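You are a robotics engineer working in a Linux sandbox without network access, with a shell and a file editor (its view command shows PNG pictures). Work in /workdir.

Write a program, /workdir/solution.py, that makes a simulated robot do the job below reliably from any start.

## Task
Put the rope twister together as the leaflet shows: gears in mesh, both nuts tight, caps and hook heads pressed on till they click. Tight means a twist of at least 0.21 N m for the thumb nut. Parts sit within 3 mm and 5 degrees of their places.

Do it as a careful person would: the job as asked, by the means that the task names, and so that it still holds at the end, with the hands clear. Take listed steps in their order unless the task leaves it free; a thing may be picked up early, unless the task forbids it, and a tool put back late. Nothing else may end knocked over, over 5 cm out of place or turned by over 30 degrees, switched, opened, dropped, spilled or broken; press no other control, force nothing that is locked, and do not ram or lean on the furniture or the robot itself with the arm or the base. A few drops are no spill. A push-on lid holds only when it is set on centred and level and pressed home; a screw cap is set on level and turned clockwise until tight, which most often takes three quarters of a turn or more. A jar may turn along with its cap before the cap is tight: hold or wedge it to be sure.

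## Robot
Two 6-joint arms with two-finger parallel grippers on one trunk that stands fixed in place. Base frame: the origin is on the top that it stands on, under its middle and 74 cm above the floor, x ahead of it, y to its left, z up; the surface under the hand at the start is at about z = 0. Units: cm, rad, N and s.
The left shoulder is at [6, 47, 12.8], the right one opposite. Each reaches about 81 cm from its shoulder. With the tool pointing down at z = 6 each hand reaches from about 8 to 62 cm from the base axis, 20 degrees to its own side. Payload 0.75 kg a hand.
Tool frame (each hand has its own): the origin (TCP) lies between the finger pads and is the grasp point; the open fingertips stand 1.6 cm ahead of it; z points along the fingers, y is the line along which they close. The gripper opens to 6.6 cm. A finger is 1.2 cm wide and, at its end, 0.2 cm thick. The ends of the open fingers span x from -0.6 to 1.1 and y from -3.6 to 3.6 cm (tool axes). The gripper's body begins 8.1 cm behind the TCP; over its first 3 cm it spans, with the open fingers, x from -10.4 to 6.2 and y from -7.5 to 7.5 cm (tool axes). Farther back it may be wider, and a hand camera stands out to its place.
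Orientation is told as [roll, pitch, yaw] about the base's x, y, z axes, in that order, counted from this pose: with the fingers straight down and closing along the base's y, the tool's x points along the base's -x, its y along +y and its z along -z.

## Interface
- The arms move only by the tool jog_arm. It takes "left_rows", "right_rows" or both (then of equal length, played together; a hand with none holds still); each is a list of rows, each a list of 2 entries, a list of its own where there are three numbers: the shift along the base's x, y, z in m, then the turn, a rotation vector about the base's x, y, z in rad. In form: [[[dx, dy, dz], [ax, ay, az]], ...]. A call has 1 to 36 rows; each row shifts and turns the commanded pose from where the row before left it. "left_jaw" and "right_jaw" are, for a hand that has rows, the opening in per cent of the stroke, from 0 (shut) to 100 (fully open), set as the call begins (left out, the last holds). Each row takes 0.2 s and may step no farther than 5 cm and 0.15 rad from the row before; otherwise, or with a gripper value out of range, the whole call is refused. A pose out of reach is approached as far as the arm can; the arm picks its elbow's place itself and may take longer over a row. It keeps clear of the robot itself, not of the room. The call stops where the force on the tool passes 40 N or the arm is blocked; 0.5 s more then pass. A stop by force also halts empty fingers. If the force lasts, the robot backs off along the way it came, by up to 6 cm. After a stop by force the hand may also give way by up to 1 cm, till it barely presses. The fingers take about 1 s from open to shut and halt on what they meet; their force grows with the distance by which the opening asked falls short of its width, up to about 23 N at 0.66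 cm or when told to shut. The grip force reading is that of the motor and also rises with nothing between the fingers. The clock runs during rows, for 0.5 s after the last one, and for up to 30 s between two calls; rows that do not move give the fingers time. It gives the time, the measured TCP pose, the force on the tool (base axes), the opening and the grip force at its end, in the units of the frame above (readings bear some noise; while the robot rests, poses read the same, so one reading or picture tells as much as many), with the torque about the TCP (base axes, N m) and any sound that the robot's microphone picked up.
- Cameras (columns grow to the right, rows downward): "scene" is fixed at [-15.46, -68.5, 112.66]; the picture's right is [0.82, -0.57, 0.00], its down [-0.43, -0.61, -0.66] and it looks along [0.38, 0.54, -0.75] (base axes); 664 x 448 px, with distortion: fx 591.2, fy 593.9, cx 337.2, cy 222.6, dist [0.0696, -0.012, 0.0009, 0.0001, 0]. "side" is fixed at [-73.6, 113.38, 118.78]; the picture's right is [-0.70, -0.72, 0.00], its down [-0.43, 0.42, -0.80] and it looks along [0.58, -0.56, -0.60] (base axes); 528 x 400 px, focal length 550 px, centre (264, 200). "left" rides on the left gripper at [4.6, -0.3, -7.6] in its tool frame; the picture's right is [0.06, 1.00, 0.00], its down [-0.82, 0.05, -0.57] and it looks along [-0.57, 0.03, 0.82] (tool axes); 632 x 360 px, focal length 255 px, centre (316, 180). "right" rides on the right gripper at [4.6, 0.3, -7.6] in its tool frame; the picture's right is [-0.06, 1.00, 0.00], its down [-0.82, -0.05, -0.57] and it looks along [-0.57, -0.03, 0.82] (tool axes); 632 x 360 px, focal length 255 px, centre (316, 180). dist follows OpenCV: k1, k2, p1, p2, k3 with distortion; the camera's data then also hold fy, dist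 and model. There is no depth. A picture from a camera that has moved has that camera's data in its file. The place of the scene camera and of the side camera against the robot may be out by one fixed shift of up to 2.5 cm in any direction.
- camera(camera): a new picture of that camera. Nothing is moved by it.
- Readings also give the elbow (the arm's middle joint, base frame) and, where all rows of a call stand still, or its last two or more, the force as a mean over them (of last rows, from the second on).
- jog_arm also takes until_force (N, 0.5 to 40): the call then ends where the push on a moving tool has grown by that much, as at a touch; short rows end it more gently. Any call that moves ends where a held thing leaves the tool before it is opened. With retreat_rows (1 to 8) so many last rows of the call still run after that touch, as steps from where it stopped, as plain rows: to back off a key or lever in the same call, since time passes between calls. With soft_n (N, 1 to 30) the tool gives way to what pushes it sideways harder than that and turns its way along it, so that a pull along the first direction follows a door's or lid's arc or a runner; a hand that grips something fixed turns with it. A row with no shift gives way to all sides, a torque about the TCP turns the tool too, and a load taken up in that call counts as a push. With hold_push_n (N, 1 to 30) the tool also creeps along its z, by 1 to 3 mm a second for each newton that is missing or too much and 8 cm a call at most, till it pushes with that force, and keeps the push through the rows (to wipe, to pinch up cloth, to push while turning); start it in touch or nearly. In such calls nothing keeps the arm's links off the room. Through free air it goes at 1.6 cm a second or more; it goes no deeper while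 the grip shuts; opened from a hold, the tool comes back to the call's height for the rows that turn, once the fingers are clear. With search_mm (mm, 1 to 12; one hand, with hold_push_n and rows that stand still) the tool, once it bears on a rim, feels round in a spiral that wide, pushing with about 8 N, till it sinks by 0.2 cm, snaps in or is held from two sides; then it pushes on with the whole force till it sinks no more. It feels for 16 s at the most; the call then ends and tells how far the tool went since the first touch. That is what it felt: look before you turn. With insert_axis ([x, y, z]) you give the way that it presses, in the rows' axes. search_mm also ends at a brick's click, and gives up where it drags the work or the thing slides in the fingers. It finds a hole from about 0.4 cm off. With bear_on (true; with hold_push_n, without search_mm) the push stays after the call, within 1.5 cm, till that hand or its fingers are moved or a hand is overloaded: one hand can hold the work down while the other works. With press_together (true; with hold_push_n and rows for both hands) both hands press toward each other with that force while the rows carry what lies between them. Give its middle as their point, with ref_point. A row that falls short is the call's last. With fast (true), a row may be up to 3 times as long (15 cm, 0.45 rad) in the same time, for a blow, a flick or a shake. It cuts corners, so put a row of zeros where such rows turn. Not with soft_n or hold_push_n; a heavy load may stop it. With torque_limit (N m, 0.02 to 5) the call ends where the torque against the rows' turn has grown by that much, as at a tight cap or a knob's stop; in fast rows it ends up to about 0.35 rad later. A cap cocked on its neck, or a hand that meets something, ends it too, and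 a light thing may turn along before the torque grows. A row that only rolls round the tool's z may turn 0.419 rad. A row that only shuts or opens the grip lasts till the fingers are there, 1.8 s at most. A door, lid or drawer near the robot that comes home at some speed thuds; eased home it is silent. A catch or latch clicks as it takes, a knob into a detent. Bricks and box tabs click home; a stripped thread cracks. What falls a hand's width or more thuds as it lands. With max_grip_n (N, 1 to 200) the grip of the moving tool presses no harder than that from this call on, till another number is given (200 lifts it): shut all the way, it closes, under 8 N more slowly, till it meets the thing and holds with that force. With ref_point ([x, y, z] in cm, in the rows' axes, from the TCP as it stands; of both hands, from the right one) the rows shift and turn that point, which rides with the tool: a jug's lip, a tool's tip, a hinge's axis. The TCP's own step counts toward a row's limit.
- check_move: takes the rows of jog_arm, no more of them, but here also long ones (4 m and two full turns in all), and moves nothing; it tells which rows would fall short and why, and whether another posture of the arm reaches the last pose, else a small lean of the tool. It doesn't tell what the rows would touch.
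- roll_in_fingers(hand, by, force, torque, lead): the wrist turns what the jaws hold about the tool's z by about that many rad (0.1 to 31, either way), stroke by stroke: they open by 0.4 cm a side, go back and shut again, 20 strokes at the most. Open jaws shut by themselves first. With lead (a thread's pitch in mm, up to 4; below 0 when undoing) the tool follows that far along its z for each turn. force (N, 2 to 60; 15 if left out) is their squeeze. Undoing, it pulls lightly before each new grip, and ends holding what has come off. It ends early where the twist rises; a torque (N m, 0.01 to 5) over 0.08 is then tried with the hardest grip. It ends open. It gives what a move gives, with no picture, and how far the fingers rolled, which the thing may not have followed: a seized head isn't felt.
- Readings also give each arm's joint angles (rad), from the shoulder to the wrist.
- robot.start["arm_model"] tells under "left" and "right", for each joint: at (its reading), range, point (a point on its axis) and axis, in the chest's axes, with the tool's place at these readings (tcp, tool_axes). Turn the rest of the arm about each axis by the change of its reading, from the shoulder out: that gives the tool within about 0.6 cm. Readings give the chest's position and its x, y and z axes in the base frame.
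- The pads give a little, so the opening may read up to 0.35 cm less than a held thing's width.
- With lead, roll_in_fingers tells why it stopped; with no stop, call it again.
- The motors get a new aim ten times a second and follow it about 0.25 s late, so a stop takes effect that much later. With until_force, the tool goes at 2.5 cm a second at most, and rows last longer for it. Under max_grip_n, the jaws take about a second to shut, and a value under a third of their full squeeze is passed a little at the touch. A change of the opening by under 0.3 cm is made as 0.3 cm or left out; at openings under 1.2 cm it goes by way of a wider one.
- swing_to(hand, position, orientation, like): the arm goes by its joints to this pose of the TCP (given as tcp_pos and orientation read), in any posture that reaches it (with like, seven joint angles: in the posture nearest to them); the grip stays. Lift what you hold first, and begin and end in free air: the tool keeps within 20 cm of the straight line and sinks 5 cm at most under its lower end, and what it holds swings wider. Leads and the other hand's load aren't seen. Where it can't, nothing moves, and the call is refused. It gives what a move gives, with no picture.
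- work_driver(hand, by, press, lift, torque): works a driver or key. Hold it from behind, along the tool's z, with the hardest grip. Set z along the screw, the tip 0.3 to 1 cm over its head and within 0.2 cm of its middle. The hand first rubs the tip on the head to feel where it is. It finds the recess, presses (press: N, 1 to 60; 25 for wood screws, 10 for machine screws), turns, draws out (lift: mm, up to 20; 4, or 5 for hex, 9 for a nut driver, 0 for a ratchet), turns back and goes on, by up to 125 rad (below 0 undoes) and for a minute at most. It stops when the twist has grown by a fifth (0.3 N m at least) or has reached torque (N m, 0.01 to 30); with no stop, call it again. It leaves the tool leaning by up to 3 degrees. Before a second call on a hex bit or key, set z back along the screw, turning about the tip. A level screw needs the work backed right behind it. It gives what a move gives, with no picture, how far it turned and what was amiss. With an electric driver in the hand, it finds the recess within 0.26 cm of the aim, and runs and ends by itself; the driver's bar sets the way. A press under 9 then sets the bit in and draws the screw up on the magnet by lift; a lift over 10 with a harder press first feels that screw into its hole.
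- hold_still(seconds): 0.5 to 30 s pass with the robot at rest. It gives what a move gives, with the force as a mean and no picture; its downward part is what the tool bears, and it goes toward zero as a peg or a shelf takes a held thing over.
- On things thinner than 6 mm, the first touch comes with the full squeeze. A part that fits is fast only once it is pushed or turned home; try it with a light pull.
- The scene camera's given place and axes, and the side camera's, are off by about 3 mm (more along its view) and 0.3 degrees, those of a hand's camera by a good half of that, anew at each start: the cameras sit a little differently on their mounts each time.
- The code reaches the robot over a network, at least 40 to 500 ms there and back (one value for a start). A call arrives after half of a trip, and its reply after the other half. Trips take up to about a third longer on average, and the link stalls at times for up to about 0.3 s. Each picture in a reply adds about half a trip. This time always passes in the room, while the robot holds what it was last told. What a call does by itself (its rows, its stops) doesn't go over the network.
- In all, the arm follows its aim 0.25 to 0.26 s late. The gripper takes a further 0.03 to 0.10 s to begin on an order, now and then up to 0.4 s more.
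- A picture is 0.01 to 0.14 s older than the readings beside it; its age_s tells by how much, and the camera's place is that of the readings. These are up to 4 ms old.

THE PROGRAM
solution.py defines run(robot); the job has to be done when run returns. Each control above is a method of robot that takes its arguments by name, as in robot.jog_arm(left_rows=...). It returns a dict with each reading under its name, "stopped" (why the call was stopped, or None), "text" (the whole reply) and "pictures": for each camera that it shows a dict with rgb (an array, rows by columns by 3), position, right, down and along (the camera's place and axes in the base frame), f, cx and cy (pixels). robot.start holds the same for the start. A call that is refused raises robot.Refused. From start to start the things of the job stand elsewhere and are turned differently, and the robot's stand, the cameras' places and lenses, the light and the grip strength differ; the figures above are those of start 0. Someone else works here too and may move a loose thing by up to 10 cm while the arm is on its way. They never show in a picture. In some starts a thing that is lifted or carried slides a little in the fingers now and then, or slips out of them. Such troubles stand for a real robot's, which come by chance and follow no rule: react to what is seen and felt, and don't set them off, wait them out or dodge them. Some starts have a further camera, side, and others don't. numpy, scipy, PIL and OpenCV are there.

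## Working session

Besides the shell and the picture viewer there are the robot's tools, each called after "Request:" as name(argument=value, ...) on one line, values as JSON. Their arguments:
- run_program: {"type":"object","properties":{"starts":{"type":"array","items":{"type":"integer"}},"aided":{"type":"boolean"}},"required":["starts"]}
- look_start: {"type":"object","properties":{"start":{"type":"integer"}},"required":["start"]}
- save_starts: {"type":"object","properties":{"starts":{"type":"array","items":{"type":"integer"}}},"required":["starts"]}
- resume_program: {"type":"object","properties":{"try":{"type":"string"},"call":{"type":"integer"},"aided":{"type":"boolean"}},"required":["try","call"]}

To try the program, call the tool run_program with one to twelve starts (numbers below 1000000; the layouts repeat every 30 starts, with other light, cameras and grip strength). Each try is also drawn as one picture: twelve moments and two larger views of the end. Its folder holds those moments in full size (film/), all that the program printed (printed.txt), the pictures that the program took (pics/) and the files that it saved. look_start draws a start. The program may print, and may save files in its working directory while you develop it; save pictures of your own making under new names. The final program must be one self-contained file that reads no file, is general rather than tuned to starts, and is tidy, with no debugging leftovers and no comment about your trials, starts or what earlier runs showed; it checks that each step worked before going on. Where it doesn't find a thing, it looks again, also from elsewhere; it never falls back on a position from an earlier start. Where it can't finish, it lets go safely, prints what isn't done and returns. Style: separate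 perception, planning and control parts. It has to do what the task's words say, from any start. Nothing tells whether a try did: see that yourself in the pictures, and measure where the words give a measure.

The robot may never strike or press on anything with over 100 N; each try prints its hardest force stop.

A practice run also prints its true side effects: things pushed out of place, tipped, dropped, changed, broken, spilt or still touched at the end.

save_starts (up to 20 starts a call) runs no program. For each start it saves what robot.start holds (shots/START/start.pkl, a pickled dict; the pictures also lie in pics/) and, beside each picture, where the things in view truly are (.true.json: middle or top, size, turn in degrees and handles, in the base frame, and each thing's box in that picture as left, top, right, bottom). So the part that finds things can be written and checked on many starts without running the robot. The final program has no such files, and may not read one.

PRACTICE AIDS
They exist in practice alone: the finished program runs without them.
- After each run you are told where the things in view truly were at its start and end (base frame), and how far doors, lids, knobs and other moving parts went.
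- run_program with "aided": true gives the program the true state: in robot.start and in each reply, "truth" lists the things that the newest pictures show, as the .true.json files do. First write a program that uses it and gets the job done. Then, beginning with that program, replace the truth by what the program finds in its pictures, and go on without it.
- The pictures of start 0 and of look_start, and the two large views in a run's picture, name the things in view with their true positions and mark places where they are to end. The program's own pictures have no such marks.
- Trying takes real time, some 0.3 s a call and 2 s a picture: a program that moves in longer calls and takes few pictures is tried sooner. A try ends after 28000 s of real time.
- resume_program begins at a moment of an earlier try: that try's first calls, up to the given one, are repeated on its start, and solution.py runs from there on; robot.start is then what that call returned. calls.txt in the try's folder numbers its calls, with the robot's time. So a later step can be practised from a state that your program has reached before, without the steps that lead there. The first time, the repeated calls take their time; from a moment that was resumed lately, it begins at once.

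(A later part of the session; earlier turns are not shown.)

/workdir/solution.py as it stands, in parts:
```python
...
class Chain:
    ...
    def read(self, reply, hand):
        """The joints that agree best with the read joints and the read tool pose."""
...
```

View /tmp/a.png

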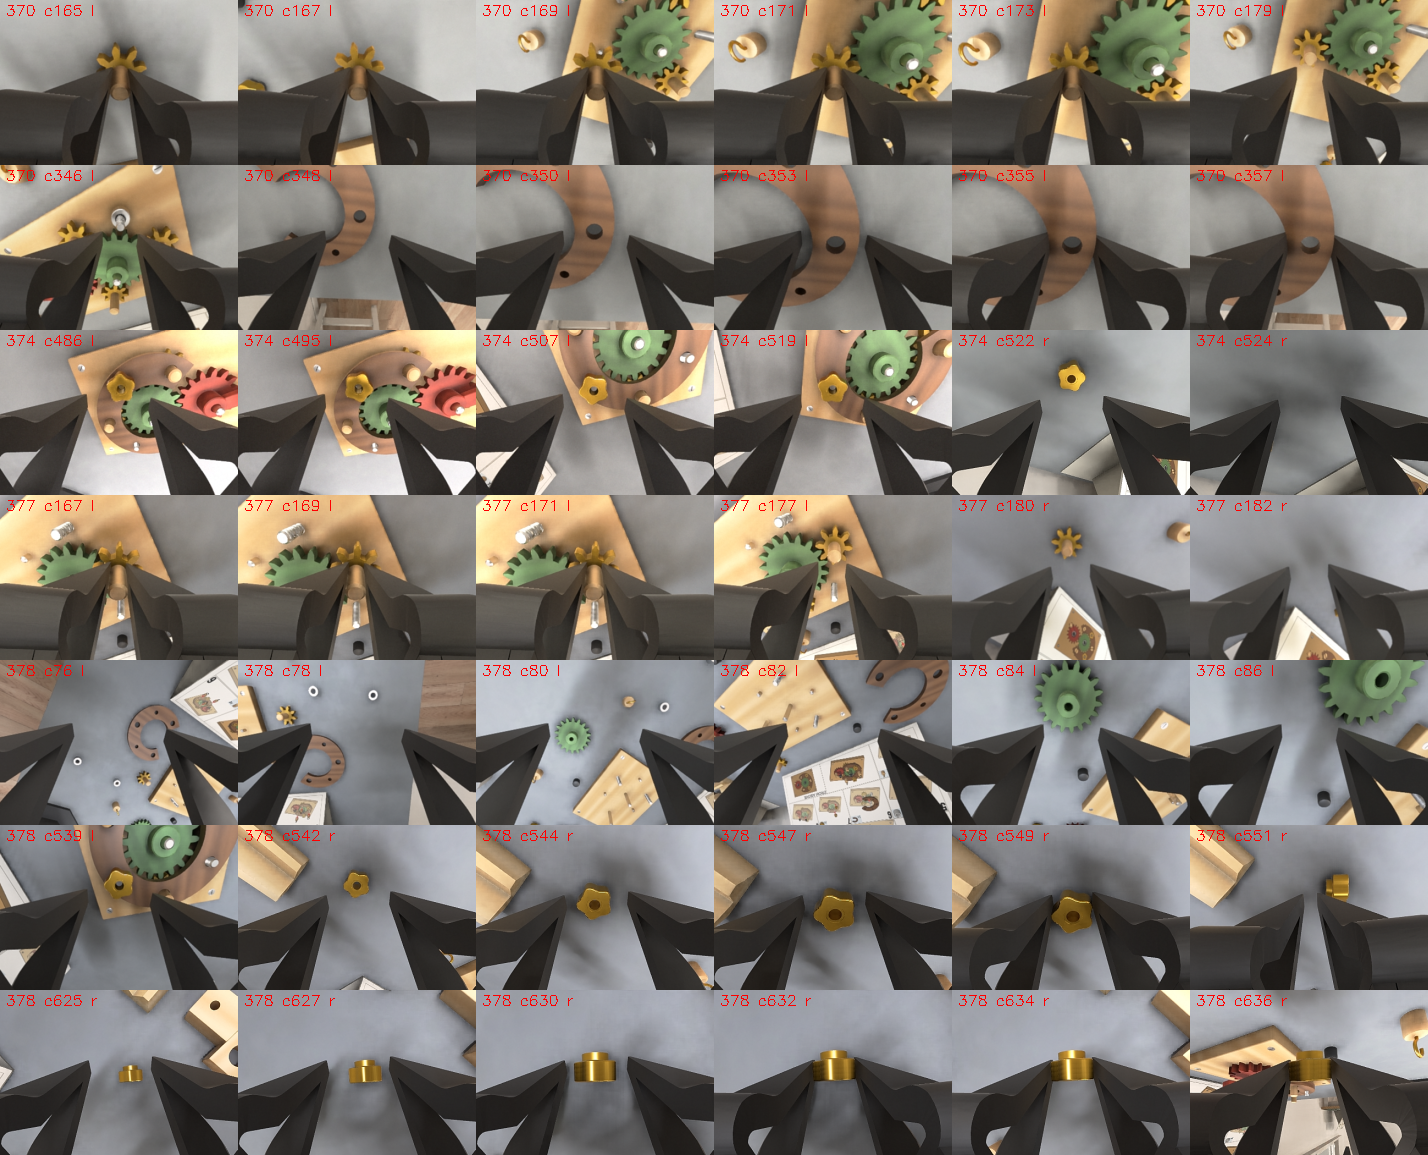

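View /tmp/b.png

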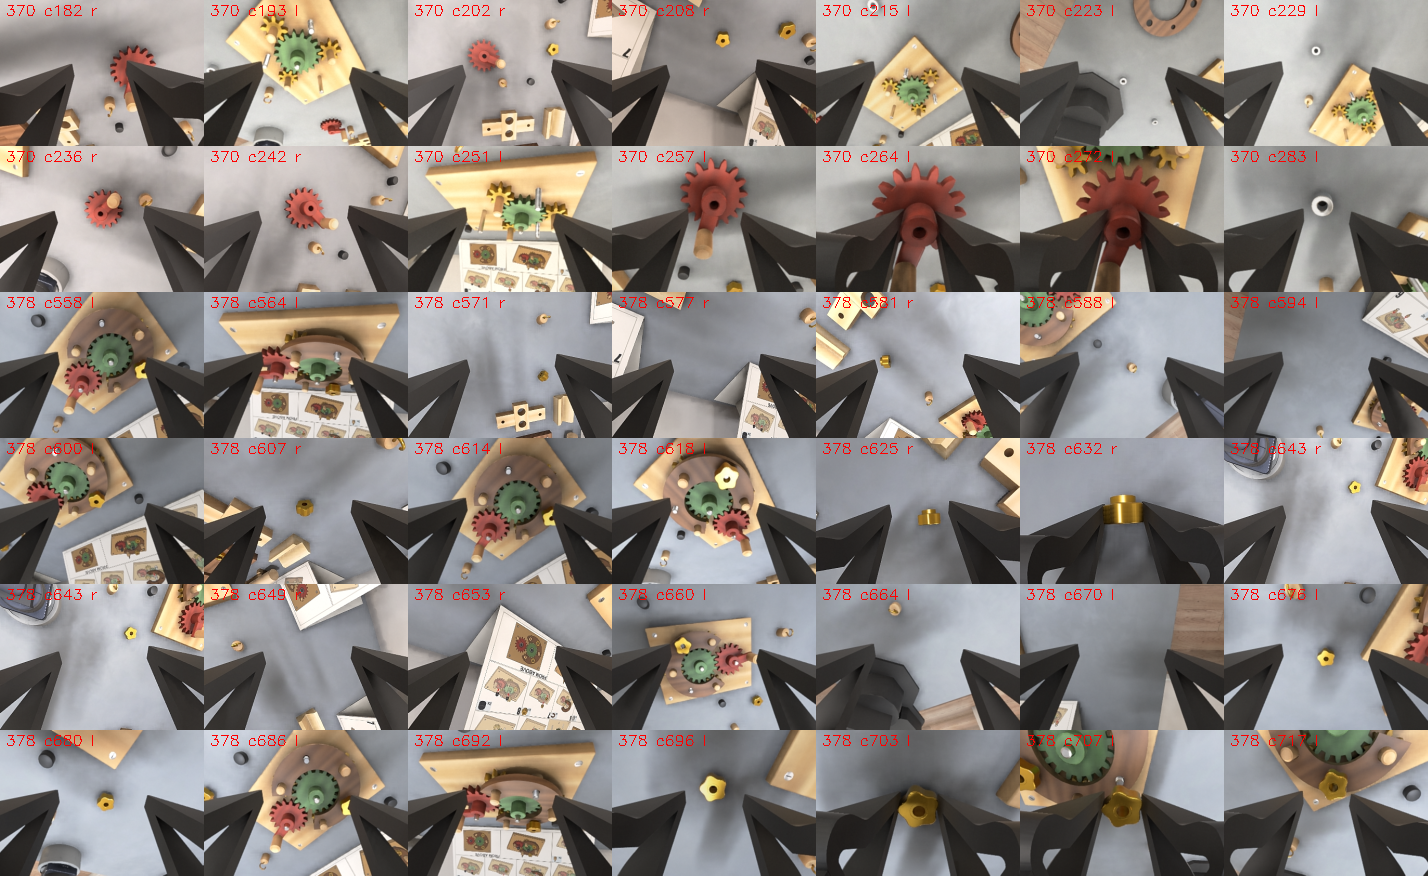

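```bash
cd /workdir && cmp solution.py fallback_058.py.txt && echo "same as tested file" && python3 -c "import ast;ast.parse(open('solution.py').read());print('parses')" && wc -l solution.py && grep -nE "open\(|pickle|truth|imwrite|\.save\(" solution.py | head
```

```text
same as tested file
parses
2469 solution.py
```

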